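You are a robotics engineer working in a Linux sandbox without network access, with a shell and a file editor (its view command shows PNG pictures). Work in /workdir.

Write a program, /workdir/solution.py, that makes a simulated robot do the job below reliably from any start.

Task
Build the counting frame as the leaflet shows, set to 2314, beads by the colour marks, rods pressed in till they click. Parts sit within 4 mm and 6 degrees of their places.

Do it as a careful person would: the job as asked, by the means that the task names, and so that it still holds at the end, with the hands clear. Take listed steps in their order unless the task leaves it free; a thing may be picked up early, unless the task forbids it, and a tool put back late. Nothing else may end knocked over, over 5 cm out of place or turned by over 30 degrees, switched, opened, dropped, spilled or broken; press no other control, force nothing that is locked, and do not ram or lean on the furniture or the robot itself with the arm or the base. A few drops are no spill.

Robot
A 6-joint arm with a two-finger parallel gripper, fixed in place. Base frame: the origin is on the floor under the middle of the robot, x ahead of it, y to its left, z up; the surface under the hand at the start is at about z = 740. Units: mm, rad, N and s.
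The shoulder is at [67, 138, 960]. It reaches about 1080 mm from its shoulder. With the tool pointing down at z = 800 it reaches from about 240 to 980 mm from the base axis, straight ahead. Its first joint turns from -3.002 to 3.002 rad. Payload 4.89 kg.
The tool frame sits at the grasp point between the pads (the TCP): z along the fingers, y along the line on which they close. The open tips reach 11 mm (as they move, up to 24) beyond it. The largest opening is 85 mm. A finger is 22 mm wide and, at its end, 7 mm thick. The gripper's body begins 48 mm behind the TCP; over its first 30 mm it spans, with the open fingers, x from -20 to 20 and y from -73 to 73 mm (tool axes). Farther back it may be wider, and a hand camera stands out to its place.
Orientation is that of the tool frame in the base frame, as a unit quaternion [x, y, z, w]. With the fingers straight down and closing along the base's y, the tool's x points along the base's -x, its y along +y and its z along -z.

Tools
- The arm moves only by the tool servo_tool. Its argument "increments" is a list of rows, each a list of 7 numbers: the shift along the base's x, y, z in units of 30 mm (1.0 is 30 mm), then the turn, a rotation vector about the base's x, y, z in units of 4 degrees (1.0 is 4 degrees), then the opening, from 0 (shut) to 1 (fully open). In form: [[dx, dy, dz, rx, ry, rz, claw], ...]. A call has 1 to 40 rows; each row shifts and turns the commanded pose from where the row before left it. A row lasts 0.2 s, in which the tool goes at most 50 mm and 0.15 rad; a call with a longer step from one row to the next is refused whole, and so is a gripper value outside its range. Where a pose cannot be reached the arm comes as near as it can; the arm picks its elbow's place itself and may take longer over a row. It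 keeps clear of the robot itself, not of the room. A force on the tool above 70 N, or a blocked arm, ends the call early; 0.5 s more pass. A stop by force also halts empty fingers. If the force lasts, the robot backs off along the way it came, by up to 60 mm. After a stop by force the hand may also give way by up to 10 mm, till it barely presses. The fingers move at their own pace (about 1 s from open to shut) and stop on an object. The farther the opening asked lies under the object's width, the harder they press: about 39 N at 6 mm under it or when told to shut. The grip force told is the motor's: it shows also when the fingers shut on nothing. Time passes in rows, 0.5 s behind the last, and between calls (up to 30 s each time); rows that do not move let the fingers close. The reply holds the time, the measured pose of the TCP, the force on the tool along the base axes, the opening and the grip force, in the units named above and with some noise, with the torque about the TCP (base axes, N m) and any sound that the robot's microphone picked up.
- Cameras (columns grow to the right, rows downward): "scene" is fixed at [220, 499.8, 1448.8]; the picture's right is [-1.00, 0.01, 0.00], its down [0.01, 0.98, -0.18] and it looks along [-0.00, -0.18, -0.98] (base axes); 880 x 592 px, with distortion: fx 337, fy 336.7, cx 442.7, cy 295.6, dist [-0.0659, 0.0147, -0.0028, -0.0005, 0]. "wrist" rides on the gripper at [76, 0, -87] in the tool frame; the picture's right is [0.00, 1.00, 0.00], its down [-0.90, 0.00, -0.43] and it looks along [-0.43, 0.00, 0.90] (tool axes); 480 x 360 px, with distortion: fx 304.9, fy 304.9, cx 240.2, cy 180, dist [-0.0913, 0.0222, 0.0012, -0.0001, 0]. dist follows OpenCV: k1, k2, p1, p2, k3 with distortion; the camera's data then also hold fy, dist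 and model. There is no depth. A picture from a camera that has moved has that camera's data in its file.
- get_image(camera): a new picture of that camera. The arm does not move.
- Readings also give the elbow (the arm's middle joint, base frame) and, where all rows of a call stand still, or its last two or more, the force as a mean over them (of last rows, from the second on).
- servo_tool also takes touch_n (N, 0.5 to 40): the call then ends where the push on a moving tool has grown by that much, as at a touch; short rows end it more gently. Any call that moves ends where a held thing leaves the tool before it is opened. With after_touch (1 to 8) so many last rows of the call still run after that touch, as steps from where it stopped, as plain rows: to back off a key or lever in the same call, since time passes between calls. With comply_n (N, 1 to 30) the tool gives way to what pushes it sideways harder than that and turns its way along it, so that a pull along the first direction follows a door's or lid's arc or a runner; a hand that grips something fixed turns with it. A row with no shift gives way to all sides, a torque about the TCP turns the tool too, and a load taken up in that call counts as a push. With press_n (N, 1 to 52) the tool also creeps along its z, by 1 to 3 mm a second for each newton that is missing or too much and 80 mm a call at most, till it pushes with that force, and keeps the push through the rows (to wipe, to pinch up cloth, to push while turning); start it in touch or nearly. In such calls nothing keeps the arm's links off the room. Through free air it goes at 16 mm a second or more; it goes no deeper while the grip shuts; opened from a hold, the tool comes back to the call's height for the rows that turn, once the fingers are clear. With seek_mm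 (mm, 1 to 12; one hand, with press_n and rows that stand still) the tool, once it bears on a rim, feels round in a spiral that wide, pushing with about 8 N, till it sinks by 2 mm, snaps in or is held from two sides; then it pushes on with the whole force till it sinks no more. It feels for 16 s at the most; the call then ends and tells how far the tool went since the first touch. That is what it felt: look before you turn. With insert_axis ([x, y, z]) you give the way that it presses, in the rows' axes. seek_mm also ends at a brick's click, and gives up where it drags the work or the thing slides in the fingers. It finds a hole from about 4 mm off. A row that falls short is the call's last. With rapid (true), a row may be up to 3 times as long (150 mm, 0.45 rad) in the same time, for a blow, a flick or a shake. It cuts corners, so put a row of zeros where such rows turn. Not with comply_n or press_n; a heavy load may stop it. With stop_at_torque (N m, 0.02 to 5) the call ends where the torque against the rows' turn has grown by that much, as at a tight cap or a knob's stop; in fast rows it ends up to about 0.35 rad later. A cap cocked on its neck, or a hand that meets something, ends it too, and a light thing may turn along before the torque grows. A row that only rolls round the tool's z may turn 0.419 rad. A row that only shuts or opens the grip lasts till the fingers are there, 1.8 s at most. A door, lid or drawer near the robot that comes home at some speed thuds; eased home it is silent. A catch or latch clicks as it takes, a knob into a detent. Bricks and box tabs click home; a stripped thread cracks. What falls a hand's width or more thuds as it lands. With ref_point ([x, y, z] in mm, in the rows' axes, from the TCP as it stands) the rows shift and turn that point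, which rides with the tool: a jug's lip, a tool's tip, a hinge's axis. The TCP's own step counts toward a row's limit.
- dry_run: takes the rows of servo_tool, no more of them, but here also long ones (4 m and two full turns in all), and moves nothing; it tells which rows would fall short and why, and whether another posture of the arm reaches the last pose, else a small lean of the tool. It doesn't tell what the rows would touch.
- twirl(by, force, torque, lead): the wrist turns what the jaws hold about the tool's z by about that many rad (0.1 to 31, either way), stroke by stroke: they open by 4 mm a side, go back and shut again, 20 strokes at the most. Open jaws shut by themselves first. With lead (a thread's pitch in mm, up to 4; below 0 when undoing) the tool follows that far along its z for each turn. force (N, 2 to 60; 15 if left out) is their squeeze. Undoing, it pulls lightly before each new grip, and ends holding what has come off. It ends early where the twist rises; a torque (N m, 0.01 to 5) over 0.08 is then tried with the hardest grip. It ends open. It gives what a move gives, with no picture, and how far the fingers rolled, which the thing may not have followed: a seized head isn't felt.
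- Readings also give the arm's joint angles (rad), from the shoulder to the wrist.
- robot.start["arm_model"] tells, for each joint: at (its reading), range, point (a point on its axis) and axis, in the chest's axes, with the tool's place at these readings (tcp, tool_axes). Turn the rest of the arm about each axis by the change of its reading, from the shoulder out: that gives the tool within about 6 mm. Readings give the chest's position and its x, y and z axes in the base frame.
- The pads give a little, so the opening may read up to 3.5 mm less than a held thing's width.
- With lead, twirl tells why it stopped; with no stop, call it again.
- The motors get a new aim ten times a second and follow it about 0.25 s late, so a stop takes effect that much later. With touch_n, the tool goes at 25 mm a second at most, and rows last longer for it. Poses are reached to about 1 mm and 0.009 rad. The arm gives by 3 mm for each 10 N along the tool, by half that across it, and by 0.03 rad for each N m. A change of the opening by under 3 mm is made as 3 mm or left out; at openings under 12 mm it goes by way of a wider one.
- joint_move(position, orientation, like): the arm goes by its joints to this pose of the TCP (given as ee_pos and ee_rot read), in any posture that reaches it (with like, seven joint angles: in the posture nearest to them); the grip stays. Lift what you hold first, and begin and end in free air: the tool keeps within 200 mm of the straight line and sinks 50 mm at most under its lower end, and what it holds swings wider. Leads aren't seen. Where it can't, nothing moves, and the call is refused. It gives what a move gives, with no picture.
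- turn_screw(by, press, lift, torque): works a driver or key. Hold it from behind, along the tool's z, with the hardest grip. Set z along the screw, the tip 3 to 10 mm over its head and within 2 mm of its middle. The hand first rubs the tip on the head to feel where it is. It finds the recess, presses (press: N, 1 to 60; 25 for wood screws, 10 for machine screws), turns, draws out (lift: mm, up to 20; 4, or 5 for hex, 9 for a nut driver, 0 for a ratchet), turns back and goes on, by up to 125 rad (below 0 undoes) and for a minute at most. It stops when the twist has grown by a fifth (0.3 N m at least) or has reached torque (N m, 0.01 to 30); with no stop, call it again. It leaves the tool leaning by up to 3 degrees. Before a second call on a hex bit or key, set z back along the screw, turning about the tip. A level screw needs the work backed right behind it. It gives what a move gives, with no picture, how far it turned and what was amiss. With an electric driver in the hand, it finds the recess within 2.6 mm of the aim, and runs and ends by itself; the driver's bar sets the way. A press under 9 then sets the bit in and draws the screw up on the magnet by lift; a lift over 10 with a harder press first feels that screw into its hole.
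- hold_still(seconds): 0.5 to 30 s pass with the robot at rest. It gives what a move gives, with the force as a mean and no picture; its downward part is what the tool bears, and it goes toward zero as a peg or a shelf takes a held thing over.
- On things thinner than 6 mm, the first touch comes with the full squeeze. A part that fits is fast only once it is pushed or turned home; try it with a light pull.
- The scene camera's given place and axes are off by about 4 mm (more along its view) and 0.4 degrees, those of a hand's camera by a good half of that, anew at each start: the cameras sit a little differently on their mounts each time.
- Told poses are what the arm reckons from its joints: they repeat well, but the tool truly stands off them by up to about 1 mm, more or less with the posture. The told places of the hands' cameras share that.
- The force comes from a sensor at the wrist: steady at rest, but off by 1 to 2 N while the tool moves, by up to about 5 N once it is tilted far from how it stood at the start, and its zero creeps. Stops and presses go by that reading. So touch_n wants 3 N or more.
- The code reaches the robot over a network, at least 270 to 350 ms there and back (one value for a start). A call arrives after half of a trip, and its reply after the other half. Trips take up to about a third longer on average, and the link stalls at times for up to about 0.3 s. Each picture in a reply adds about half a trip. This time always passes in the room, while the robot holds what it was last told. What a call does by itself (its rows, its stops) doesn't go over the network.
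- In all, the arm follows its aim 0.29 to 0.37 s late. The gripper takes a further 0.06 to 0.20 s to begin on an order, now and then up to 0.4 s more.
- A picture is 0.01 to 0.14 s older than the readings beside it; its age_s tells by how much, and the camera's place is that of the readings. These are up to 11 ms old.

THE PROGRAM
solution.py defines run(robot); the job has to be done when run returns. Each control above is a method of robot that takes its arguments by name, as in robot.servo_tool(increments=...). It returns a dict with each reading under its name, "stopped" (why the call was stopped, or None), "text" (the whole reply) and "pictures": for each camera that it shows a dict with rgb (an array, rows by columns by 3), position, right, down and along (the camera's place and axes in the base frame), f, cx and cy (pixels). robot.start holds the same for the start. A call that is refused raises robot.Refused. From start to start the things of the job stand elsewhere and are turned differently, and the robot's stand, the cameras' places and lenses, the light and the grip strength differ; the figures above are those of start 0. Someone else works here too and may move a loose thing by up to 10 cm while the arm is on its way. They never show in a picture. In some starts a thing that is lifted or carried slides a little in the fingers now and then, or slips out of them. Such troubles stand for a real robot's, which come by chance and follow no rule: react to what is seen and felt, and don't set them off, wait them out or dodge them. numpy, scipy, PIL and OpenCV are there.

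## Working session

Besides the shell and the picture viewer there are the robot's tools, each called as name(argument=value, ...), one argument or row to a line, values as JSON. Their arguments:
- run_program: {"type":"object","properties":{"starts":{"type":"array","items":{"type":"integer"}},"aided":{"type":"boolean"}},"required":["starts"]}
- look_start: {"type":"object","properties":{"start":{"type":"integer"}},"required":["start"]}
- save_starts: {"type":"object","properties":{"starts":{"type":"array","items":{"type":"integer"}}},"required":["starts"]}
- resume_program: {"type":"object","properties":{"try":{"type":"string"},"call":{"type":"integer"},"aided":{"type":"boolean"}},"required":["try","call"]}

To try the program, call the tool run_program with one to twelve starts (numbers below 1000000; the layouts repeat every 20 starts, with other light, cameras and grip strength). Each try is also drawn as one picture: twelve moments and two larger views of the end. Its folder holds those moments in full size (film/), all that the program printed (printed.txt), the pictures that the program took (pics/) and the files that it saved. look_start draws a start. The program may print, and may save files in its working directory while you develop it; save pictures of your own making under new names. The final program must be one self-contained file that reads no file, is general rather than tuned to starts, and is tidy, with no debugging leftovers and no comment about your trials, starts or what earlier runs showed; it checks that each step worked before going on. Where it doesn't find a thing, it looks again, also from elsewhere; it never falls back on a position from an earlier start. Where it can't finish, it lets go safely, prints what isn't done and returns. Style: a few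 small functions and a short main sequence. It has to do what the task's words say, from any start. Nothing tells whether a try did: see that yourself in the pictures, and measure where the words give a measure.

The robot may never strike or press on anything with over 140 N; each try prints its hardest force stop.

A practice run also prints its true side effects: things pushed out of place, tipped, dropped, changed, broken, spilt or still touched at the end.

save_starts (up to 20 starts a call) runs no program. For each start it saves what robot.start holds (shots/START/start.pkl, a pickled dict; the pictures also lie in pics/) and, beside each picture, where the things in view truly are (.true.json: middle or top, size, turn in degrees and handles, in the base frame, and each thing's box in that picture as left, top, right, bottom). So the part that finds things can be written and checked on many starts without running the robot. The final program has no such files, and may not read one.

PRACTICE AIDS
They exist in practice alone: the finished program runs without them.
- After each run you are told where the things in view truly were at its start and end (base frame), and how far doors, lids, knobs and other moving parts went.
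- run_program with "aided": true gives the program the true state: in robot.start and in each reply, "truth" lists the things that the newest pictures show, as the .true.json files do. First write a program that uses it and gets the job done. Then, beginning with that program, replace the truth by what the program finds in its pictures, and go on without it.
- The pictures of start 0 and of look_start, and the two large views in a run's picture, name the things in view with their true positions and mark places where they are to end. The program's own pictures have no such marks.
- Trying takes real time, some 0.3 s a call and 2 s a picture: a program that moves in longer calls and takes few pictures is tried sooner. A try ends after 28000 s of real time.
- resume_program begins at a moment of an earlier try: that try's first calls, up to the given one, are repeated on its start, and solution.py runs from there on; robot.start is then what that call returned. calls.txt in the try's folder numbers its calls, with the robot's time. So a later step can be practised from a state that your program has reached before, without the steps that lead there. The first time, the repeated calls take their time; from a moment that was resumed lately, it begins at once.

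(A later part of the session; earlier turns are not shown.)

run_program(
  starts=[1,2,3,4,5,6,7,8,9,10,11,12],
)

```text
start 1: the program ran to its end; ended at 649 s after 352 calls; force stops 0; side effects: none; picture: runs/009_start1/film.png
truly, at the start (base frame, mm): counting bead middle [735.0, 318.0, 757.0], turned -45.0 degrees; counting bead middle [253.0, 542.0, 757.0], turned 46.0 degrees; counting bead middle [750.0, 189.0, 757.0], turned -31.0 degrees; counting bead middle [318.0, 559.0, 757.0], turned -45.0 degrees; counting bead middle [590.0, 180.0, 757.0], turned -45.0 degrees; counting bead middle [832.0, 223.0, 753.0], turned 69.0 degrees; counting bead middle [366.0, 496.0, 757.0], turned -45.0 degrees; counting bead middle [683.0, 112.0, 757.0], turned -72.0 degrees; counting bead middle [317.0, 437.0, 757.0], turned -45.0 degrees; counting bead middle [665.0, 247.0, 757.0], turned -45.0 degrees; top bar middle [460.0, 318.0, 757.0], turned -42.0 degrees; wooden rod middle [380.0, 615.0, 821.0], turned -135.0 degrees; wooden rod middle [417.0, 652.0, 821.0], turned -135.0 degrees; wooden rod middle [417.0, 578.0, 821.0], turned -135.0 degrees; wooden rod middle [454.0, 615.0, 821.0], turned -135.0 degrees; counting frame base middle [555.0, 414.0, 764.0], turned -45.0 degrees
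truly, at the end (base frame, mm): counting bead middle [490.0, 479.0, 807.0], turned -150.0 degrees; counting bead middle [490.0, 479.0, 789.0], turned 24.0 degrees; counting bead middle [534.0, 436.0, 825.0], turned -118.0 degrees; counting bead middle [533.0, 436.0, 807.0], turned -128.0 degrees; counting bead middle [533.0, 435.0, 789.0], turned -136.0 degrees; counting bead middle [577.0, 392.0, 789.0], turned -117.0 degrees; counting bead middle [621.0, 347.0, 807.0], turned 37.0 degrees; counting bead middle [620.0, 348.0, 825.0], turned 23.0 degrees; counting bead middle [621.0, 348.0, 789.0], turned 45.0 degrees; counting bead middle [620.0, 349.0, 843.0], turned 45.0 degrees; top bar middle [555.0, 414.0, 888.0], turned -45.0 degrees; wooden rod middle [621.0, 348.0, 825.0], turned -135.0 degrees; wooden rod middle [489.0, 480.0, 825.0], turned -135.0 degrees; wooden rod middle [577.0, 392.0, 825.0], turned -135.0 degrees; counting frame base middle [555.0, 414.0, 764.0], turned -45.0 degrees; craft board middle [527.0, 385.0, 744.0], turned -45.0 degrees
calls 352 t 649.0 events []

start 2: the program ran to its end; ended at 454 s after 248 calls; force stops 0; side effects: none; picture: runs/009_start2/film.png
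truly, at the start (base frame, mm): counting bead middle [771.0, 495.0, 757.0], turned -45.0 degrees; counting bead middle [290.0, 679.0, 757.0], turned -45.0 degrees; counting bead middle [822.0, 299.0, 749.0], turned -36.0 degrees; counting bead middle [341.0, 745.0, 757.0], turned -131.0 degrees; counting bead middle [626.0, 357.0, 757.0], turned -45.0 degrees; counting bead middle [916.0, 354.0, 749.0], turned 40.0 degrees; counting bead middle [402.0, 673.0, 757.0], turned -45.0 degrees; counting bead middle [755.0, 235.0, 749.0], turned 111.0 degrees; counting bead middle [352.0, 614.0, 757.0], turned -45.0 degrees; counting bead middle [700.0, 424.0, 757.0], turned -45.0 degrees; top bar middle [495.0, 495.0, 757.0], turned -42.0 degrees; wooden rod middle [416.0, 792.0, 821.0], turned -135.0 degrees; wooden rod middle [452.0, 829.0, 821.0], turned -135.0 degrees; wooden rod middle [452.0, 755.0, 821.0], turned -135.0 degrees; wooden rod middle [489.0, 792.0, 821.0], turned -135.0 degrees; yellow t-shirt middle [235.0, 886.0, 792.0], its own corners (two of the hem, then the upper outer ends) [[295.0, 982.0, 795.0], [346.0, 927.0, 789.0], [302.0, 859.0, 791.0], [212.0, 952.0, 792.0]], the middle of its top edge [312.0, 967.0, 791.0], 27% lying open
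truly, at the end (base frame, mm): counting bead middle [525.0, 657.0, 807.0], turned -134.0 degrees; counting bead middle [526.0, 657.0, 789.0], turned -134.0 degrees; counting bead middle [569.0, 612.0, 825.0], turned -125.0 degrees; counting bead middle [568.0, 612.0, 807.0], turned 137.0 degrees; counting bead middle [569.0, 612.0, 789.0], turned -136.0 degrees; counting bead middle [402.0, 673.0, 757.0], turned -45.0 degrees; counting bead middle [352.0, 614.0, 757.0], turned -45.0 degrees; counting bead middle [700.0, 424.0, 757.0], turned -45.0 degrees; top bar middle [495.0, 495.0, 757.0], turned -42.0 degrees; wooden rod middle [568.0, 612.0, 825.0], turned -135.0 degrees; wooden rod middle [656.0, 525.0, 825.0], turned -150.0 degrees; wooden rod middle [525.0, 656.0, 825.0], turned -135.0 degrees; wooden rod middle [612.0, 569.0, 825.0], turned -135.0 degrees; counting frame base middle [590.0, 591.0, 764.0], turned -45.0 degrees; craft board middle [562.0, 562.0, 744.0], turned -45.0 degrees; rod holder middle [452.0, 793.0, 763.0], turned -45.0 degrees
Stopped, as the part is out of reach. Not done: green bead 1, blue bead 1, blue bead 2, blue bead 3, blue bead 4, the top bar.
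calls 248 t 453.8 events ["add_bead['yellow', 3]@196:the bead is not on its rod", 'thud@229', "add_bead['green', 1]@231:the bead is not on its rod", "add_bead['green', 1]@235:the part is out of reach", "add_bead['green', 1]@237:the part is out of reach", "add_bead['green', 1]@239:the part is out of reach", "add_bead['green', 1]@241:the part is out of reach", "add_bead['green', 1]@243:the part is out of reach", "add_bead['green', 1]@245:the part is out of reach", "add_bead['green', 1]@247:the part is out of reach"]

start 3: the program ran to its end; ended at 678 s after 349 calls; force stops 0; side effects: none; picture: runs/009_start3/film.png
truly, at the start (base frame, mm): counting bead middle [735.0, 460.0, 757.0], turned -45.0 degrees; counting bead middle [221.0, 643.0, 757.0], turned -134.0 degrees; counting bead middle [762.0, 204.0, 749.0], turned 136.0 degrees; counting bead middle [318.0, 700.0, 757.0], turned -45.0 degrees; counting bead middle [590.0, 322.0, 757.0], turned -45.0 degrees; counting bead middle [906.0, 357.0, 749.0], turned 126.0 degrees; counting bead middle [366.0, 638.0, 757.0], turned -45.0 degrees; counting bead middle [796.0, 276.0, 749.0], turned -50.0 degrees; counting bead middle [317.0, 578.0, 757.0], turned -45.0 degrees; counting bead middle [665.0, 389.0, 757.0], turned -45.0 degrees; top bar middle [460.0, 460.0, 757.0], turned -42.0 degrees; wooden rod middle [380.0, 757.0, 821.0], turned -135.0 degrees; wooden rod middle [417.0, 793.0, 821.0], turned -135.0 degrees; wooden rod middle [417.0, 720.0, 821.0], turned -135.0 degrees; wooden rod middle [454.0, 757.0, 821.0], turned -135.0 degrees; yellow t-shirt middle [200.0, 851.0, 792.0], its own corners (two of the hem, then the upper outer ends) [[260.0, 947.0, 795.0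], [311.0, 891.0, 789.0], [267.0, 824.0, 791.0], [177.0, 917.0, 792.0]], the middle of its top edge [277.0, 931.0, 791.0], 27% lying open
truly, at the end (base frame, mm): counting bead middle [490.0, 622.0, 807.0], turned -136.0 degrees; counting bead middle [490.0, 621.0, 789.0], turned 134.0 degrees; counting bead middle [533.0, 577.0, 825.0], turned 96.0 degrees; counting bead middle [534.0, 577.0, 807.0], turned -153.0 degrees; counting bead middle [533.0, 577.0, 789.0], turned -153.0 degrees; counting bead middle [577.0, 532.0, 789.0], turned -147.0 degrees; counting bead middle [621.0, 489.0, 807.0], turned 48.0 degrees; counting bead middle [621.0, 490.0, 843.0], turned 28.0 degrees; counting bead middle [621.0, 490.0, 789.0], turned 43.0 degrees; counting bead middle [620.0, 489.0, 825.0], turned 28.0 degrees; top bar middle [556.0, 555.0, 888.0], turned -45.0 degrees; wooden rod middle [621.0, 489.0, 825.0], turned -135.0 degrees; wooden rod middle [489.0, 621.0, 825.0], turned -135.0 degrees; wooden rod middle [577.0, 533.0, 825.0], turned -135.0 degrees; counting frame base middle [555.0, 555.0, 764.0], turned -45.0 degrees; craft board middle [527.0, 527.0, 744.0], turned -45.0 degrees
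calls 349 t 678.3 events ['thud@193', "add_bead['yellow', 3]@195:the bead is not on its rod"]

start 4: the program ran to its end; ended at 715 s after 378 calls; force stops 0; side effects: none; picture: runs/009_start4/film.png
truly, at the start (base frame, mm): counting bead middle [735.0, 389.0, 757.0], turned -45.0 degrees; counting bead middle [254.0, 573.0, 757.0], turned -45.0 degrees; counting bead middle [763.0, 254.0, 757.0], turned -49.0 degrees; counting bead middle [318.0, 629.0, 757.0], turned -45.0 degrees; counting bead middle [590.0, 251.0, 757.0], turned -45.0 degrees; counting bead middle [898.0, 307.0, 749.0], turned -37.0 degrees; counting bead middle [366.0, 567.0, 757.0], turned -45.0 degrees; counting bead middle [691.0, 139.0, 749.0], turned 171.0 degrees; counting bead middle [317.0, 508.0, 757.0], turned -45.0 degrees; counting bead middle [665.0, 318.0, 757.0], turned -45.0 degrees; top bar middle [460.0, 389.0, 757.0], turned -42.0 degrees; wooden rod middle [380.0, 686.0, 821.0], turned -135.0 degrees; wooden rod middle [417.0, 723.0, 821.0], turned -135.0 degrees; wooden rod middle [417.0, 649.0, 821.0], turned -135.0 degrees; wooden rod middle [454.0, 686.0, 821.0], turned -135.0 degrees; yellow t-shirt middle [200.0, 780.0, 792.0], its own corners (two of the hem, then the upper outer ends) [[260.0, 876.0, 795.0], [311.0, 821.0, 789.0], [267.0, 753.0, 791.0], [177.0, 846.0, 792.0]], the middle of its top edge [277.0, 861.0, 791.0], 27% lying open
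truly, at the end (base frame, mm): counting bead middle [490.0, 551.0, 807.0], turned -151.0 degrees; counting bead middle [489.0, 549.0, 789.0], turned -135.0 degrees; counting bead middle [534.0, 506.0, 825.0], turned -139.0 degrees; counting bead middle [534.0, 506.0, 807.0], turned -135.0 degrees; counting bead middle [533.0, 507.0, 789.0], turned -135.0 degrees; counting bead middle [577.0, 462.0, 789.0], turned 62.0 degrees; counting bead middle [621.0, 420.0, 807.0], turned 46.0 degrees; counting bead middle [621.0, 420.0, 825.0], turned -48.0 degrees; counting bead middle [621.0, 420.0, 789.0], turned 45.0 degrees; counting bead middle [621.0, 419.0, 843.0], turned 27.0 degrees; top bar middle [555.0, 485.0, 888.0], turned -45.0 degrees; wooden rod middle [533.0, 506.0, 825.0], turned -135.0 degrees; wooden rod middle [621.0, 419.0, 825.0], turned -135.0 degrees; wooden rod middle [489.0, 550.0, 825.0], turned -145.0 degrees; wooden rod middle [577.0, 463.0, 825.0], turned -135.0 degrees; counting frame base middle [555.0, 485.0, 764.0], turned -45.0 degrees
truly, parts that move: room door lever turns from 0 (shut) to 40 (open) degrees: -0 at the start, -0 to -0 on the way, -0 at the end
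calls 378 t 714.5 events ["add_bead['blue', 3]@302:something is in the fingers' way"]

start 5: the program ran to its end; ended at 647 s after 344 calls; force stops 0; side effects: none; picture: runs/009_start5/film.png
truly, at the start (base frame, mm): counting bead middle [806.0, 389.0, 757.0], turned -45.0 degrees; counting bead middle [304.0, 580.0, 757.0], turned -159.0 degrees; counting bead middle [827.0, 282.0, 757.0], turned 133.0 degrees; counting bead middle [389.0, 629.0, 757.0], turned -45.0 degrees; counting bead middle [661.0, 251.0, 757.0], turned -45.0 degrees; counting bead middle [932.0, 270.0, 749.0], turned -156.0 degrees; counting bead middle [437.0, 567.0, 757.0], turned -45.0 degrees; counting bead middle [728.0, 166.0, 757.0], turned -99.0 degrees; counting bead middle [387.0, 508.0, 757.0], turned -45.0 degrees; counting bead middle [735.0, 318.0, 757.0], turned -45.0 degrees; top bar middle [530.0, 389.0, 757.0], turned -42.0 degrees; wooden rod middle [451.0, 686.0, 821.0], turned -135.0 degrees; wooden rod middle [488.0, 723.0, 821.0], turned -135.0 degrees; wooden rod middle [488.0, 649.0, 821.0], turned -135.0 degrees; wooden rod middle [525.0, 686.0, 821.0], turned -135.0 degrees; craft board middle [597.0, 456.0, 744.0], turned -45.0 degrees
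truly, at the end (base frame, mm): counting bead middle [561.0, 550.0, 807.0], turned -136.0 degrees; counting bead middle [559.0, 550.0, 789.0], turned 107.0 degrees; counting bead middle [604.0, 507.0, 825.0], turned 43.0 degrees; counting bead middle [605.0, 506.0, 807.0], turned -140.0 degrees; counting bead middle [604.0, 506.0, 789.0], turned -135.0 degrees; counting bead middle [647.0, 463.0, 789.0], turned -68.0 degrees; counting bead middle [691.0, 419.0, 807.0], turned 45.0 degrees; counting bead middle [692.0, 419.0, 825.0], turned -9.0 degrees; counting bead middle [691.0, 420.0, 789.0], turned 44.0 degrees; counting bead middle [691.0, 419.0, 843.0], turned 45.0 degrees; top bar middle [626.0, 485.0, 888.0], turned -45.0 degrees; wooden rod middle [604.0, 506.0, 825.0], turned -135.0 degrees; wooden rod middle [692.0, 419.0, 825.0], turned -135.0 degrees; wooden rod middle [560.0, 550.0, 825.0], turned -135.0 degrees; wooden rod middle [648.0, 463.0, 825.0], turned -135.0 degrees; counting frame base middle [626.0, 485.0, 764.0], turned -45.0 degrees
calls 344 t 646.4 events []

start 6: the program ran to its end; ended at 652 s after 349 calls; force stops 0; side effects: none; picture: runs/009_start6/film.png
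truly, at the start (base frame, mm): counting bead middle [735.0, 389.0, 757.0], turned -45.0 degrees; counting bead middle [254.0, 573.0, 757.0], turned -45.0 degrees; counting bead middle [793.0, 269.0, 755.0], turned -45.0 degrees; counting bead middle [311.0, 655.0, 757.0], turned -42.0 degrees; counting bead middle [590.0, 251.0, 757.0], turned -45.0 degrees; counting bead middle [895.0, 293.0, 749.0], turned 98.0 degrees; counting bead middle [366.0, 567.0, 757.0], turned -45.0 degrees; counting bead middle [672.0, 159.0, 757.0], turned -38.0 degrees; counting bead middle [317.0, 508.0, 757.0], turned -45.0 degrees; counting bead middle [665.0, 318.0, 757.0], turned -45.0 degrees; top bar middle [460.0, 389.0, 757.0], turned -42.0 degrees; wooden rod middle [380.0, 686.0, 821.0], turned -135.0 degrees; wooden rod middle [417.0, 723.0, 821.0], turned -135.0 degrees; wooden rod middle [417.0, 649.0, 821.0], turned -135.0 degrees; wooden rod middle [454.0, 686.0, 821.0], turned -135.0 degrees; counting frame base middle [555.0, 484.0, 764.0], turned -45.0 degrees
truly, at the end (base frame, mm): counting bead middle [489.0, 550.0, 807.0], turned -135.0 degrees; counting bead middle [490.0, 550.0, 789.0], turned -137.0 degrees; counting bead middle [534.0, 507.0, 825.0], turned -142.0 degrees; counting bead middle [533.0, 507.0, 807.0], turned -79.0 degrees; counting bead middle [533.0, 507.0, 789.0], turned -134.0 degrees; counting bead middle [577.0, 462.0, 789.0], turned -171.0 degrees; counting bead middle [620.0, 418.0, 807.0], turned 66.0 degrees; counting bead middle [621.0, 419.0, 825.0], turned 56.0 degrees; counting bead middle [621.0, 419.0, 789.0], turned 55.0 degrees; counting bead middle [621.0, 419.0, 843.0], turned 45.0 degrees; top bar middle [555.0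, 485.0, 888.0], turned -45.0 degrees; wooden rod middle [533.0, 506.0, 825.0], turned -135.0 degrees; wooden rod middle [621.0, 419.0, 825.0], turned -134.0 degrees; wooden rod middle [489.0, 550.0, 825.0], turned -135.0 degrees; wooden rod middle [577.0, 463.0, 825.0], turned -135.0 degrees; counting frame base middle [555.0, 485.0, 764.0], turned -45.0 degrees
truly, parts that move: room door lever turns from 0 (shut) to 40 (open) degrees: -0 at the start, -0 to -0 on the way, -0 at the end
calls 349 t 651.5 events ["add_bead['yellow', 3]@192:the part has moved"]

start 7: the program ran to its end; ended at 675 s after 367 calls; force stops 0; side effects: none; picture: runs/009_start7/film.png
truly, at the start (base frame, mm): counting bead middle [771.0, 354.0, 757.0], turned -45.0 degrees; counting bead middle [288.0, 567.0, 757.0], turned -68.0 degrees; counting bead middle [802.0, 139.0, 749.0], turned -86.0 degrees; counting bead middle [353.0, 594.0, 757.0], turned -45.0 degrees; counting bead middle [626.0, 216.0, 757.0], turned -45.0 degrees; counting bead middle [848.0, 287.0, 757.0], turned -123.0 degrees; counting bead middle [402.0, 532.0, 757.0], turned -45.0 degrees; counting bead middle [753.0, 63.0, 749.0], turned -95.0 degrees; counting bead middle [352.0, 472.0, 757.0], turned -45.0 degrees; counting bead middle [700.0, 283.0, 757.0], turned -45.0 degrees; top bar middle [495.0, 354.0, 757.0], turned -42.0 degrees; wooden rod middle [416.0, 651.0, 821.0], turned -135.0 degrees; wooden rod middle [452.0, 687.0, 821.0], turned -135.0 degrees; wooden rod middle [452.0, 614.0, 821.0], turned -135.0 degrees; wooden rod middle [489.0, 651.0, 821.0], turned -135.0 degrees; craft board middle [562.0, 421.0, 744.0], turned -45.0 degrees
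truly, at the end (base frame, mm): counting bead middle [524.0, 515.0, 807.0], turned 169.0 degrees; counting bead middle [524.0, 515.0, 789.0], turned -155.0 degrees; counting bead middle [568.0, 472.0, 825.0], turned 171.0 degrees; counting bead middle [568.0, 472.0, 807.0], turned -143.0 degrees; counting bead middle [568.0, 471.0, 789.0], turned -134.0 degrees; counting bead middle [612.0, 427.0, 789.0], turned -36.0 degrees; counting bead middle [655.0, 384.0, 807.0], turned 45.0 degrees; counting bead middle [655.0, 384.0, 843.0], turned -9.0 degrees; counting bead middle [656.0, 383.0, 789.0], turned 46.0 degrees; counting bead middle [655.0, 384.0, 825.0], turned 45.0 degrees; top bar middle [590.0, 449.0, 888.0], turned -45.0 degrees; wooden rod middle [568.0, 472.0, 825.0], turned -135.0 degrees; wooden rod middle [656.0, 384.0, 825.0], turned -135.0 degrees; wooden rod middle [524.0, 515.0, 825.0], turned -135.0 degrees; wooden rod middle [612.0, 428.0, 825.0], turned -135.0 degrees; counting frame base middle [590.0, 450.0, 764.0], turned -45.0 degrees
truly, parts that move: room door lever turns from 0 (shut) to 40 (open) degrees: -0 at the start, -0 to -0 on the way, -0 at the end
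calls 367 t 674.4 events ['thud@150', "add_bead['red', 2]@153:the bead is not on its rod"]

start 8: the program ran to its end; ended at 644 s after 345 calls; force stops 0; side effects: none; picture: runs/009_start8/film.png
truly, at the start (base frame, mm): counting bead middle [771.0, 424.0, 757.0], turned -45.0 degrees; counting bead middle [277.0, 631.0, 757.0], turned 95.0 degrees; counting bead middle [874.0, 234.0, 749.0], turned 142.0 degrees; counting bead middle [353.0, 665.0, 757.0], turned -45.0 degrees; counting bead middle [626.0, 286.0, 757.0], turned -45.0 degrees; counting bead middle [832.0, 377.0, 757.0], turned -45.0 degrees; counting bead middle [402.0, 603.0, 757.0], turned -45.0 degrees; counting bead middle [745.0, 232.0, 757.0], turned 80.0 degrees; counting bead middle [352.0, 543.0, 757.0], turned -45.0 degrees; counting bead middle [700.0, 354.0, 757.0], turned -45.0 degrees; top bar middle [495.0, 424.0, 757.0], turned -42.0 degrees; wooden rod middle [416.0, 721.0, 821.0], turned -135.0 degrees; wooden rod middle [452.0, 758.0, 821.0], turned -135.0 degrees; wooden rod middle [452.0, 685.0, 821.0], turned -135.0 degrees; wooden rod middle [489.0, 721.0, 821.0], turned -135.0 degrees
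truly, at the end (base frame, mm): counting bead middle [524.0, 585.0, 807.0], turned -136.0 degrees; counting bead middle [524.0, 585.0, 789.0], turned -5.0 degrees; counting bead middle [569.0, 542.0, 825.0], turned 62.0 degrees; counting bead middle [568.0, 542.0, 807.0], turned -135.0 degrees; counting bead middle [569.0, 541.0, 789.0], turned -136.0 degrees; counting bead middle [612.0, 498.0, 789.0], turned 45.0 degrees; counting bead middle [656.0, 454.0, 807.0], turned 45.0 degrees; counting bead middle [657.0, 455.0, 825.0], turned 172.0 degrees; counting bead middle [657.0, 454.0, 789.0], turned 46.0 degrees; counting bead middle [656.0, 455.0, 843.0], turned 45.0 degrees; top bar middle [590.0, 520.0, 888.0], turned -45.0 degrees; wooden rod middle [568.0, 542.0, 825.0], turned -135.0 degrees; wooden rod middle [656.0, 454.0, 825.0], turned -135.0 degrees; wooden rod middle [525.0, 586.0, 825.0], turned -135.0 degrees; wooden rod middle [612.0, 498.0, 825.0], turned -135.0 degrees; counting frame base middle [590.0, 520.0, 764.0], turned -45.0 degrees
calls 345 t 643.4 events ["add_bead['yellow', 3]@190:the part has moved"]

start 9: the program ran to its end; ended at 672 s after 357 calls; force stops 0; side effects: none; picture: runs/009_start9/film.png
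truly, at the start (base frame, mm): counting bead middle [806.0, 389.0, 757.0], turned -45.0 degrees; counting bead middle [325.0, 573.0, 757.0], turned -45.0 degrees; counting bead middle [871.0, 176.0, 749.0], turned 179.0 degrees; counting bead middle [389.0, 629.0, 757.0], turned -45.0 degrees; counting bead middle [661.0, 251.0, 757.0], turned -45.0 degrees; counting bead middle [959.0, 290.0, 749.0], turned -131.0 degrees; counting bead middle [437.0, 567.0, 757.0], turned -45.0 degrees; counting bead middle [772.0, 175.0, 755.0], turned 165.0 degrees; counting bead middle [387.0, 508.0, 757.0], turned -45.0 degrees; counting bead middle [735.0, 318.0, 757.0], turned -45.0 degrees; top bar middle [530.0, 389.0, 757.0], turned -42.0 degrees; wooden rod middle [451.0, 686.0, 821.0], turned -135.0 degrees; wooden rod middle [488.0, 723.0, 821.0], turned -135.0 degrees; wooden rod middle [488.0, 649.0, 821.0], turned -135.0 degrees; wooden rod middle [525.0, 686.0, 821.0], turned -135.0 degrees; room door lever middle [900.0, -209.0, 1021.0], turned to -0.0 degrees (shut 0.0, open 40.0)
truly, at the end (base frame, mm): counting bead middle [560.0, 551.0, 807.0], turned -177.0 degrees; counting bead middle [560.0, 550.0, 789.0], turned -156.0 degrees; counting bead middle [604.0, 507.0, 825.0], turned 98.0 degrees; counting bead middle [605.0, 507.0, 807.0], turned -135.0 degrees; counting bead middle [605.0, 507.0, 789.0], turned -135.0 degrees; counting bead middle [648.0, 463.0, 789.0], turned -45.0 degrees; counting bead middle [691.0, 419.0, 807.0], turned 45.0 degrees; counting bead middle [692.0, 419.0, 825.0], turned -17.0 degrees; counting bead middle [691.0, 418.0, 789.0], turned 57.0 degrees; counting bead middle [692.0, 418.0, 843.0], turned 26.0 degrees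; top bar middle [625.0, 485.0, 888.0], turned -45.0 degrees; wooden rod middle [604.0, 506.0, 825.0], turned -135.0 degrees; wooden rod middle [692.0, 419.0, 825.0], turned -135.0 degrees; wooden rod middle [560.0, 550.0, 825.0], turned -135.0 degrees; wooden rod middle [648.0, 463.0, 825.0], turned -135.0 degrees; counting frame base middle [626.0, 485.0, 764.0], turned -45.0 degrees
truly, parts that move: room door lever turns from 0 (shut) to 40 (open) degrees: -0 at the start, -0 to -0 on the way, -0 at the end
calls 357 t 671.9 events ['thud@134', "add_bead['red', 2]@136:the bead is not on its rod"]

start 10: the program ran to its end; ended at 717 s after 388 calls; force stops 0; side effects: none; picture: runs/009_start10/film.png
truly, at the start (base frame, mm): counting bead middle [771.0, 495.0, 757.0], turned -45.0 degrees; counting bead middle [250.0, 663.0, 757.0], turned -144.0 degrees; counting bead middle [807.0, 373.0, 757.0], turned 163.0 degrees; counting bead middle [353.0, 735.0, 757.0], turned -45.0 degrees; counting bead middle [626.0, 357.0, 757.0], turned -45.0 degrees; counting bead middle [868.0, 431.0, 757.0], turned 14.0 degrees; counting bead middle [402.0, 673.0, 757.0], turned -45.0 degrees; counting bead middle [754.0, 297.0, 754.0], turned -38.0 degrees; counting bead middle [352.0, 614.0, 757.0], turned -45.0 degrees; counting bead middle [700.0, 424.0, 757.0], turned -45.0 degrees; top bar middle [495.0, 495.0, 757.0], turned -42.0 degrees; wooden rod middle [416.0, 792.0, 821.0], turned -135.0 degrees; wooden rod middle [452.0, 829.0, 821.0], turned -135.0 degrees; wooden rod middle [452.0, 755.0, 821.0], turned -135.0 degrees; wooden rod middle [489.0, 792.0, 821.0], turned -135.0 degrees
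truly, at the end (base frame, mm): counting bead middle [524.0, 656.0, 807.0], turned -135.0 degrees; counting bead middle [524.0, 655.0, 789.0], turned 133.0 degrees; counting bead middle [567.0, 612.0, 825.0], turned 63.0 degrees; counting bead middle [568.0, 612.0, 807.0], turned -134.0 degrees; counting bead middle [568.0, 613.0, 789.0], turned -135.0 degrees; counting bead middle [612.0, 569.0, 789.0], turned 104.0 degrees; counting bead middle [656.0, 525.0, 807.0], turned 45.0 degrees; counting bead middle [656.0, 525.0, 825.0], turned -43.0 degrees; counting bead middle [656.0, 524.0, 789.0], turned 44.0 degrees; counting bead middle [655.0, 525.0, 843.0], turned 45.0 degrees; top bar middle [591.0, 590.0, 888.0], turned -45.0 degrees; wooden rod middle [568.0, 612.0, 825.0], turned -135.0 degrees; wooden rod middle [656.0, 525.0, 825.0], turned -135.0 degrees; wooden rod middle [524.0, 656.0, 825.0], turned -135.0 degrees; wooden rod middle [612.0, 569.0, 825.0], turned -135.0 degrees; counting frame base middle [590.0, 590.0, 764.0], turned -45.0 degrees
truly, parts that move: room door lever turns from 0 (shut) to 40 (open) degrees: -0 at the start, -0 to -0 on the way, -0 at the end
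calls 388 t 717.0 events ['thud@356', 'set_bar[]@356:the part slipped out of the fingers']

start 11: the program ran to its end; ended at 727 s after 389 calls; force stops 0; side effects: none; picture: runs/009_start11/film.png
truly, at the start (base frame, mm): counting bead middle [665.0, 389.0, 757.0], turned -45.0 degrees; counting bead middle [184.0, 573.0, 757.0], turned -45.0 degrees; counting bead middle [756.0, 195.0, 749.0], turned -71.0 degrees; counting bead middle [247.0, 629.0, 757.0], turned -45.0 degrees; counting bead middle [520.0, 251.0, 757.0], turned -45.0 degrees; counting bead middle [804.0, 251.0, 749.0], turned -173.0 degrees; counting bead middle [295.0, 567.0, 757.0], turned -45.0 degrees; counting bead middle [590.0, 209.0, 757.0], turned -45.0 degrees; counting bead middle [246.0, 508.0, 757.0], turned -45.0 degrees; counting bead middle [594.0, 318.0, 757.0], turned -45.0 degrees; top bar middle [389.0, 389.0, 757.0], turned -42.0 degrees; wooden rod middle [310.0, 686.0, 821.0], turned -135.0 degrees; wooden rod middle [346.0, 723.0, 821.0], turned -135.0 degrees; wooden rod middle [346.0, 649.0, 821.0], turned -135.0 degrees; wooden rod middle [383.0, 686.0, 821.0], turned -135.0 degrees; yellow t-shirt middle [129.0, 780.0, 792.0], its own corners (two of the hem, then the upper outer ends) [[189.0, 876.0, 795.0], [240.0, 821.0, 789.0], [196.0, 753.0, 791.0], [106.0, 846.0, 792.0]], the middle of its top edge [206.0, 861.0, 791.0], 27% lying open
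truly, at the end (base frame, mm): counting bead middle [418.0, 550.0, 807.0], turned -148.0 degrees; counting bead middle [419.0, 551.0, 789.0], turned -135.0 degrees; counting bead middle [463.0, 507.0, 825.0], turned -152.0 degrees; counting bead middle [462.0, 506.0, 807.0], turned -150.0 degrees; counting bead middle [462.0, 507.0, 789.0], turned -145.0 degrees; counting bead middle [506.0, 464.0, 789.0], turned -72.0 degrees; counting bead middle [550.0, 419.0, 789.0], turned 19.0 degrees; counting bead middle [549.0, 419.0, 807.0], turned 44.0 degrees; counting bead middle [550.0, 419.0, 843.0], turned 48.0 degrees; counting bead middle [549.0, 419.0, 825.0], turned 27.0 degrees; top bar middle [484.0, 485.0, 888.0], turned -45.0 degrees; wooden rod middle [463.0, 507.0, 825.0], turned -135.0 degrees; wooden rod middle [550.0, 419.0, 825.0], turned -136.0 degrees; wooden rod middle [419.0, 550.0, 825.0], turned -137.0 degrees; wooden rod middle [506.0, 463.0, 825.0], turned -135.0 degrees; counting frame base middle [484.0, 485.0, 764.0], turned -45.0 degrees
calls 389 t 726.4 events ["add_bead['blue', 1]@262:the part has moved"]

start 12: the program ran to its end; ended at 629 s after 342 calls; force stops 0; side effects: none; picture: runs/009_start12/film.png
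truly, at the start (base frame, mm): counting bead middle [806.0, 389.0, 757.0], turned -45.0 degrees; counting bead middle [320.0, 593.0, 757.0], turned 134.0 degrees; counting bead middle [917.0, 239.0, 749.0], turned 48.0 degrees; counting bead middle [389.0, 629.0, 757.0], turned -45.0 degrees; counting bead middle [661.0, 251.0, 757.0], turned -45.0 degrees; counting bead middle [956.0, 297.0, 749.0], turned -33.0 degrees; counting bead middle [437.0, 567.0, 757.0], turned -45.0 degrees; counting bead middle [831.0, 194.0, 749.0], turned 69.0 degrees; counting bead middle [387.0, 508.0, 757.0], turned -45.0 degrees; counting bead middle [735.0, 318.0, 757.0], turned -45.0 degrees; top bar middle [530.0, 389.0, 757.0], turned -42.0 degrees; wooden rod middle [451.0, 686.0, 821.0], turned -135.0 degrees; wooden rod middle [488.0, 723.0, 821.0], turned -135.0 degrees; wooden rod middle [488.0, 649.0, 821.0], turned -135.0 degrees; wooden rod middle [525.0, 686.0, 821.0], turned -135.0 degrees; craft board middle [598.0, 456.0, 744.0], turned -45.0 degrees
truly, at the end (base frame, mm): counting bead middle [561.0, 549.0, 807.0], turned -136.0 degrees; counting bead middle [561.0, 550.0, 789.0], turned 43.0 degrees; counting bead middle [604.0, 506.0, 825.0], turned -48.0 degrees; counting bead middle [604.0, 506.0, 807.0], turned -134.0 degrees; counting bead middle [604.0, 507.0, 789.0], turned -134.0 degrees; counting bead middle [649.0, 463.0, 789.0], turned 62.0 degrees; counting bead middle [692.0, 419.0, 807.0], turned 45.0 degrees; counting bead middle [693.0, 418.0, 843.0], turned 153.0 degrees; counting bead middle [691.0, 419.0, 789.0], turned 45.0 degrees; counting bead middle [692.0, 419.0, 825.0], turned 28.0 degrees; top bar middle [626.0, 485.0, 888.0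], turned -45.0 degrees; wooden rod middle [604.0, 506.0, 825.0], turned -135.0 degrees; wooden rod middle [692.0, 419.0, 825.0], turned -135.0 degrees; wooden rod middle [560.0, 550.0, 825.0], turned -135.0 degrees; wooden rod middle [648.0, 463.0, 825.0], turned -135.0 degrees; counting frame base middle [626.0, 485.0, 764.0], turned -45.0 degrees
truly, parts that move: room door lever turns from 0 (shut) to 40 (open) degrees: -0 at the start, -0 to -0 on the way, -0 at the end
calls 342 t 629.3 events []
```

```bash
cd /workdir; ls; wc -l src/*.py dev/dbg.py; cat src/a_head.py src/b_view.py
```

```text
__pycache__
dev
pics
runs
shots
solution.py
src
start0
  125 src/a_head.py
  172 src/b_view.py
  114 src/c_hand.py
  121 src/d_find.py
   82 src/e_grasp.py
  189 src/f_work.py
  117 src/g_job.py
   65 dev/dbg.py
  985 total
"""Build the counting frame: four rods, the beads for 2314, then the top bar.

Every part is measured by fitting its outline to the wrist camera's picture: where it lies, and
again in the fingers before it is fitted. Poses are 4 x 4 matrices; units are mm, degrees and N.
"""
import copy
import itertools
import re

import cv2
import numpy as np
from scipy.spatial.transform import Rotation

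BEADS = {"red": 2, "yellow": 3, "green": 1, "blue": 4}      # thousands, hundreds, tens, ones
HOLES = {"red": -93.0, "yellow": -31.0, "green": 31.0, "blue": 93.0}    # along the base
TABLE_Z, BOARD_HEIGHT, BASE_HEIGHT, HOLDER_HEIGHT = 740.0, 8.0, 32.0, 30.0
MARK_Y = -34.0
ROD_LENGTH, HOLE_DEPTH, BAR_HOLE_DEPTH, BEAD_HEIGHT = 130.0, 20.0, 11.0, 18.0
ROD_TOP = ROD_LENGTH - HOLE_DEPTH                           # above the base's top
BOARD_Z = TABLE_Z + BOARD_HEIGHT
BASE_Z = BOARD_Z + BASE_HEIGHT
ATTEMPTS = 8
SHOULDER_AXIS, CAMERA_IN_TOOL = (60.0, 0.0, 960.0), (75.7, 0.0, -86.7)
APPROACH, MOST_SKEW, STAGE_Y = 50.0, 15, -85.0
GRIPS = {"rod": (8, 12, 30.0), "bead": (33, 41, 52.0), "bar": (21, 27, 44.0)}
LOOSE_SPREAD = {"rod": (1.5, 1.5, 0.3, 0.1, 0.1, 0), "bead": (5, 5, 5, 8, 8, 0), "bar": (5, 5, 2, 0, 1, 2)}
SLIDES = {"rod": [(0, 0), (6, 0), (12, 0), (18, 0), (0, 6), (0, -6)], "bead": [(0, 0), (5, 0), (0, 20), (0, -20)], "bar": [(0, 0), (5, 0), (0, 5), (0, -5)]}
ENOUGH = {"rod": 0.2, "bead": 0.6, "bar": 0.6}
SURVEYS = (((-250, -110), (0, -110), (250, -110)),
           ((360, -30), (130, 0), (-130, 0), (-360, -60), (-250, -260), (0, -260), (250, -260)))
PLAN_STEP = 2.0                                             # grid of a picture laid flat
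UP = np.array([0.0, 0.0, 1.0])

# Shades of each material as log(red / green), log(green / blue) under white light.
SHADES = {
    "grey": [(0.0, 0.0)],
    "wood": [(0.16, 0.29), (0.19, 0.36), (0.21, 0.46)],
    "brown": [(0.27, 0.26), (0.33, 0.35)],
    "red": [(0.92, 0.05), (0.45, 0.02)],
    "yellow": [(0.20, 1.10), (0.17, 0.74)],
    "green": [(-0.65, 0.17), (-0.33, 0.08)],
    "blue": [(-0.38, -0.62), (-0.20, -0.33)],
}


class Retry(Exception):
    """An attempt failed, and another may succeed."""


class Dropped(Retry):
    """The held part has left the fingers."""


class GiveUp(Exception):
    """A step could not be done."""


# ---------------------------------------------------------------- poses and shapes

def unit(vector):
    return vector / np.maximum(np.linalg.norm(vector, axis=-1, keepdims=True), 1e-9)


def pose(position=(0, 0, 0), turn=(0, 0, 0)):
    """A pose from a position and a rotation vector."""
    result = np.eye(4)
    result[:3, :3] = Rotation.from_rotvec(turn, degrees=True).as_matrix()
    result[:3, 3] = position
    return result


def placed(at, position):
    """The same orientation at another position."""
    result = at.copy()
    result[:3, 3] = position
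    return result


def inverse(at):
    return np.linalg.inv(at)


def distance(a, b):
    return np.linalg.norm(a[:3, 3] - b[:3, 3])


def raised(at, height):
    return pose(UP * height) @ at


def transform(at, points):
    return np.asarray(points, float) @ at[:3, :3].T + at[:3, 3]


def heading(vector):
    return np.degrees(np.arctan2(vector[1], vector[0]))


def angle(a, b):
    return np.degrees(np.arccos(np.clip(unit(a) @ unit(b), -1, 1)))


def wrapped(degrees):
    return (degrees + 180) % 360 - 180


def box(x, y, z):
    return np.array(list(itertools.product(x, y, z)), float)


def rings(*radius_and_height):
    turn = np.linspace(0, 2 * np.pi, 48, endpoint=False)
    return np.array([(r * np.cos(t), r * np.sin(t), z) for r, z in radius_and_height for t in turn])


# A shape is a list of convex point sets, each with the name of what shows inside its outline.
MARKS = [(box((x - 25, x + 25), (MARK_Y - 9, MARK_Y + 9), (0,)), c) for c, x in HOLES.items()]
BASE = MARKS + [(rings((5.3, 0)) + (x, 0, 0), "hole") for x in HOLES.values()]
HOLDER = [(box((-45, 45), (-45, 45), (-HOLDER_HEIGHT, 0)), "brown")]
HOLDER_TOP = [(box((-45, 45), (-45, 45), (0,)), "brown")]
ROD = [(rings((3.8, -65), (5, -63.8), (5, 63.8), (3.8, 65)), "wood")]
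BAR = [(box((-112, 112), (-12, 12), (-9, 9)), "wood")]
BEAD = {c: [(rings((15, -9), (18.85, -5), (18.85, 5), (15, 9)), c), (rings((6, 7.5)), "bore")] for c in BEADS}
SHAPES = {"rod": ROD, **BEAD, "bar": BAR}
BASE_BLOCK = box((-137, 137), (-49, 49), (-BASE_HEIGHT, 0))


# ---------------------------------------------------------------- pictures

def white_of(rgb):
    """The colour of the brightest nearly neutral things in a picture."""
    pixels = cv2.blur(rgb, (5, 5)).reshape(-1, 3)[::7] + 1.0
    neutral = pixels[(pixels.max(1) < 1.35 * pixels.min(1)) & (pixels.max(1) < 250)]
    pixels = neutral if len(neutral) > 100 else pixels
    return np.median(pixels[pixels.sum(1) >= np.percentile(pixels.sum(1), 75)], axis=0)


def sample(image, pixels):
    flat = np.clip(pixels, -9, 9999).astype(np.float32).reshape(pixels.shape[0], -1, 2)
    values = cv2.remap(image, flat, None, cv2.INTER_LINEAR, borderMode=cv2.BORDER_CONSTANT)
    return values.reshape(pixels.shape[:-1] + image.shape[2:])


class View:
    """A picture, its camera, and how much each pixel looks like each material."""

    def __init__(self, picture, middle, extent=420, cast=None, mount=np.eye(4), drift=0.0):
        axes = np.array([picture["right"], picture["down"], picture["along"]]).T
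        self.middle, self.extent, self.grids = middle, extent, {}
        self.told = pose(picture["position"] - drift, Rotation.from_matrix(axes).as_rotvec(degrees=True))
        self.camera = self.told @ mount
        self.focal = np.array([picture["f"], picture.get("fy", picture["f"])])
        self.centre = np.array([picture["cx"], picture["cy"]])
        self.dist = np.array(picture.get("dist", np.zeros(5)), float)
        white = white_of(picture["rgb"])
        self.cast = white / white[1] if cast is None else cast
        rgb = (picture["rgb"] / (self.cast * white[1])).astype(np.float32)
        self.rgb = cv2.GaussianBlur(rgb, (0, 0), 0.7)
        log = np.log(cv2.GaussianBlur(rgb, (0, 0), 1.0) + 0.015)
        a, b = log[..., 0] - log[..., 1], log[..., 1] - log[..., 2]
        far = {name: np.min([np.hypot(a - p, b - q) for p, q in shades], axis=0)
               for name, shades in SHADES.items()}
        weight = {name: np.exp(-d / 0.04) for name, d in far.items()}
        total = sum(weight.values()) + 1e-30
        self.like = {name: w / total for name, w in weight.items()}
        self.like["thing"] = np.clip(1 - 2 * self.like["grey"], 0, 1)
        self.like["hole"] = -1.5 * log.mean(2)
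        self.like["bore"] = -1.2 * np.log(np.ptp(self.rgb, axis=2) + 0.03)
        self.clear = np.zeros(a.shape, np.float32)
        self.clear[3:-3, 3:-3] = 1

    def plane(self, points):
        local = (points - self.camera[:3, 3]) @ self.camera[:3, :3]
        return np.clip(local[..., :2] / np.maximum(local[..., 2:], 1.0), -3, 3)

    def project(self, points):
        x, y = np.moveaxis(self.plane(points), -1, 0)
        k1, k2, p1, p2, k3 = self.dist
        r = np.minimum(x * x + y * y, 3.0)
        gain = 1 + r * (k1 + r * (k2 + r * k3))
        return np.stack([x * gain + 2 * p1 * x * y + p2 * (r + 2 * x * x),
                         y * gain + 2 * p2 * x * y + p1 * (r + 2 * y * y)], -1) * self.focal + self.centre

    def without(self, *solids):
        """The same view, less what these convex point sets cover."""
        other = copy.copy(self)
        other.clear = self.clear.copy()
        for points in solids:
            cv2.fillConvexPoly(other.clear, cv2.convexHull(self.project(points).astype(np.int32)), 0)
        return other

    def shows(self, name, points):
        """How much the picture looks like a material at those of these points that are in sight."""
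        pixels = self.project(points)
        clear = sample(self.clear, pixels)
        return (sample(self.like[name], pixels) * clear).sum() / max(clear.sum(), 0.5)

    def plan(self, name, z):
        """Where a material shows, laid flat at height z: a grid of points and a mask on it."""
        if z not in self.grids:
            ticks = np.arange(-self.extent, self.extent, PLAN_STEP)
            x, y = np.meshgrid(ticks + self.middle[0], ticks + self.middle[1])
            points = np.stack([x, y, np.full_like(x, z)], -1)
            self.grids[z] = points, self.project(points)
        points, pixels = self.grids[z]
        return points, (sample(self.like[name] * self.clear, pixels) > 0.5).astype(np.uint8)

    def edges(self, name, pixels, normals, reach):
        """Along each normal: how far out the material ends, and whether such an edge shows."""
        steps = np.arange(-reach - 2.5, reach + 2.6, 0.5)
        line = pixels[:, None] + steps[:, None] * normals[:, None]
        side = normals[:, None, ::-1] * (1, -1)
        rgb, like = (sum(sample(image, line + s * side) for s in (-1, 0, 1)) / 3
                     for image in (self.rgb, self.like[name]))
        change = rgb[:, 2:] - rgb[:, :-2]
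        slope = np.linalg.norm(change - 0.6 * change.mean(2, keepdims=True), axis=2)
        drop = np.clip(like[:, :-10] - like[:, 10:], 0, 1)
        score = slope[:, 4:-4] * drop * np.exp(-0.5 * (steps[5:-5] / reach) ** 2)
        rows, best = np.arange(len(pixels)), score.argmax(1)
        window = best[:, None] + 4 + np.arange(-3, 4)
        peak = slope[rows[:, None], window]
        peak = np.maximum(peak - 0.6 * peak.max(1, keepdims=True), 0) + 1e-9
        offset = (steps[1:-1][window] * peak).sum(1) / peak.sum(1)
        return offset, drop[rows, best] > 0.3


def match(view, shape, at, reach):
    """Pair points of a shape's outline with edges in the picture.

    Gives the points (shape's axes), the edges' pixels, their normals, and which were found."""
    parts = []
    for points, name in shape:
        world = transform(at, points)
        ring = cv2.convexHull(view.plane(world).astype(np.float32), returnPoints=False).ravel()
        ring = np.append(ring, ring[0])
        run = np.append(0, np.cumsum(np.linalg.norm(np.diff(view.plane(world[ring]), axis=0), axis=1)))
        marks = np.linspace(0, run[-1], int(np.clip(run[-1] * view.focal[0] / 2, 16, 400)), endpoint=False)
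        own, ahead = (np.stack([np.interp(marks + d, run, c) for c in points[ring].T], 1)
                      for d in (run[-1] * 1e-3, run[-1] * 1.1e-3))
        pixels = view.project(transform(at, own))
        normals = unit(view.project(transform(at, ahead)) - pixels)[:, ::-1] * (1, -1)
        offset, found = view.edges(name, pixels, normals, reach)
        seen = sample(view.clear, pixels) > 0.9
        parts.append([p[seen] for p in (own, pixels + offset[:, None] * normals, normals, found)])
    return [np.concatenate(p) for p in zip(*parts)]


def misses(view, at, points, pixels, normals):
    return ((view.project(transform(at, points)) - pixels) * normals).sum(1)


def solve(residuals, start, spread, scale):
    """Robust least squares, with each unknown expected within its spread of zero."""
    x, prior = np.array(start, float), 1 / np.square(np.maximum(spread, 1e-4))
    for _ in range(4):
        r = residuals(x)
        slopes = np.array([(residuals(x + 1e-3 * e) - r) / 1e-3 for e in np.eye(len(x))])
        weighted = slopes / (1 + (r / scale) ** 2) ** 2
        x -= np.linalg.solve(weighted @ slopes.T + np.diag(prior), weighted @ r + prior * x)
    return x


def fit(view, shape, guess, spread, reach=8.0):
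    """Move a shape onto its edges. Gives its pose and the share of its outline that agrees.

    spread: how far it may lie from the guess, along and about the guess's own axes."""
    x = np.zeros(6)
    for r in (reach, reach, max(reach / 2, 3), 3, 2, 2):
        *pairs, found = match(view, shape, guess @ pose(x[:3], x[3:]), r)
        if found.sum() < 10:
            return guess, 0.0
        pairs = [p[found] for p in pairs]
        x = solve(lambda d: misses(view, guess @ pose(d[:3], d[3:]), *pairs), x, spread, r * 0.7)
    at = guess @ pose(x[:3], x[3:])
    return at, (np.abs(misses(view, at, *pairs)) < 1.2).sum() / len(found)


def calibrate(views, frame):
    """Find how the wrist camera truly sits on its mount, from views of the resting base."""
    matches = []
    for view in views:
        at, share = fit(view, BASE, frame, (5, 5, 5, 1, 1, 1), 10)
        *pairs, found = match(view, BASE, at, 2)
        if share > 0.5:
            matches.append((view, [p[found] for p in pairs]))
    if len(matches) < 3:
        return None

    def residuals(x):
        for view, _ in matches:
            view.camera = view.told @ pose(x[:3], x[3:6])
        return np.concatenate([misses(v, frame @ pose(x[6:9], x[9:]), *pairs) for v, pairs in matches])

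    x = np.zeros(12)
    for scale in (20, 5, 2):
        x = solve(residuals, x, (0.5, 0.5, 0.5, 0.1, 0.1, 0.1, 20, 20, 20, 0, 0, 5), scale)
    return pose(x[:3], x[3:6]), frame @ pose(x[6:9], x[9:]), np.median(np.abs(residuals(x)))
```

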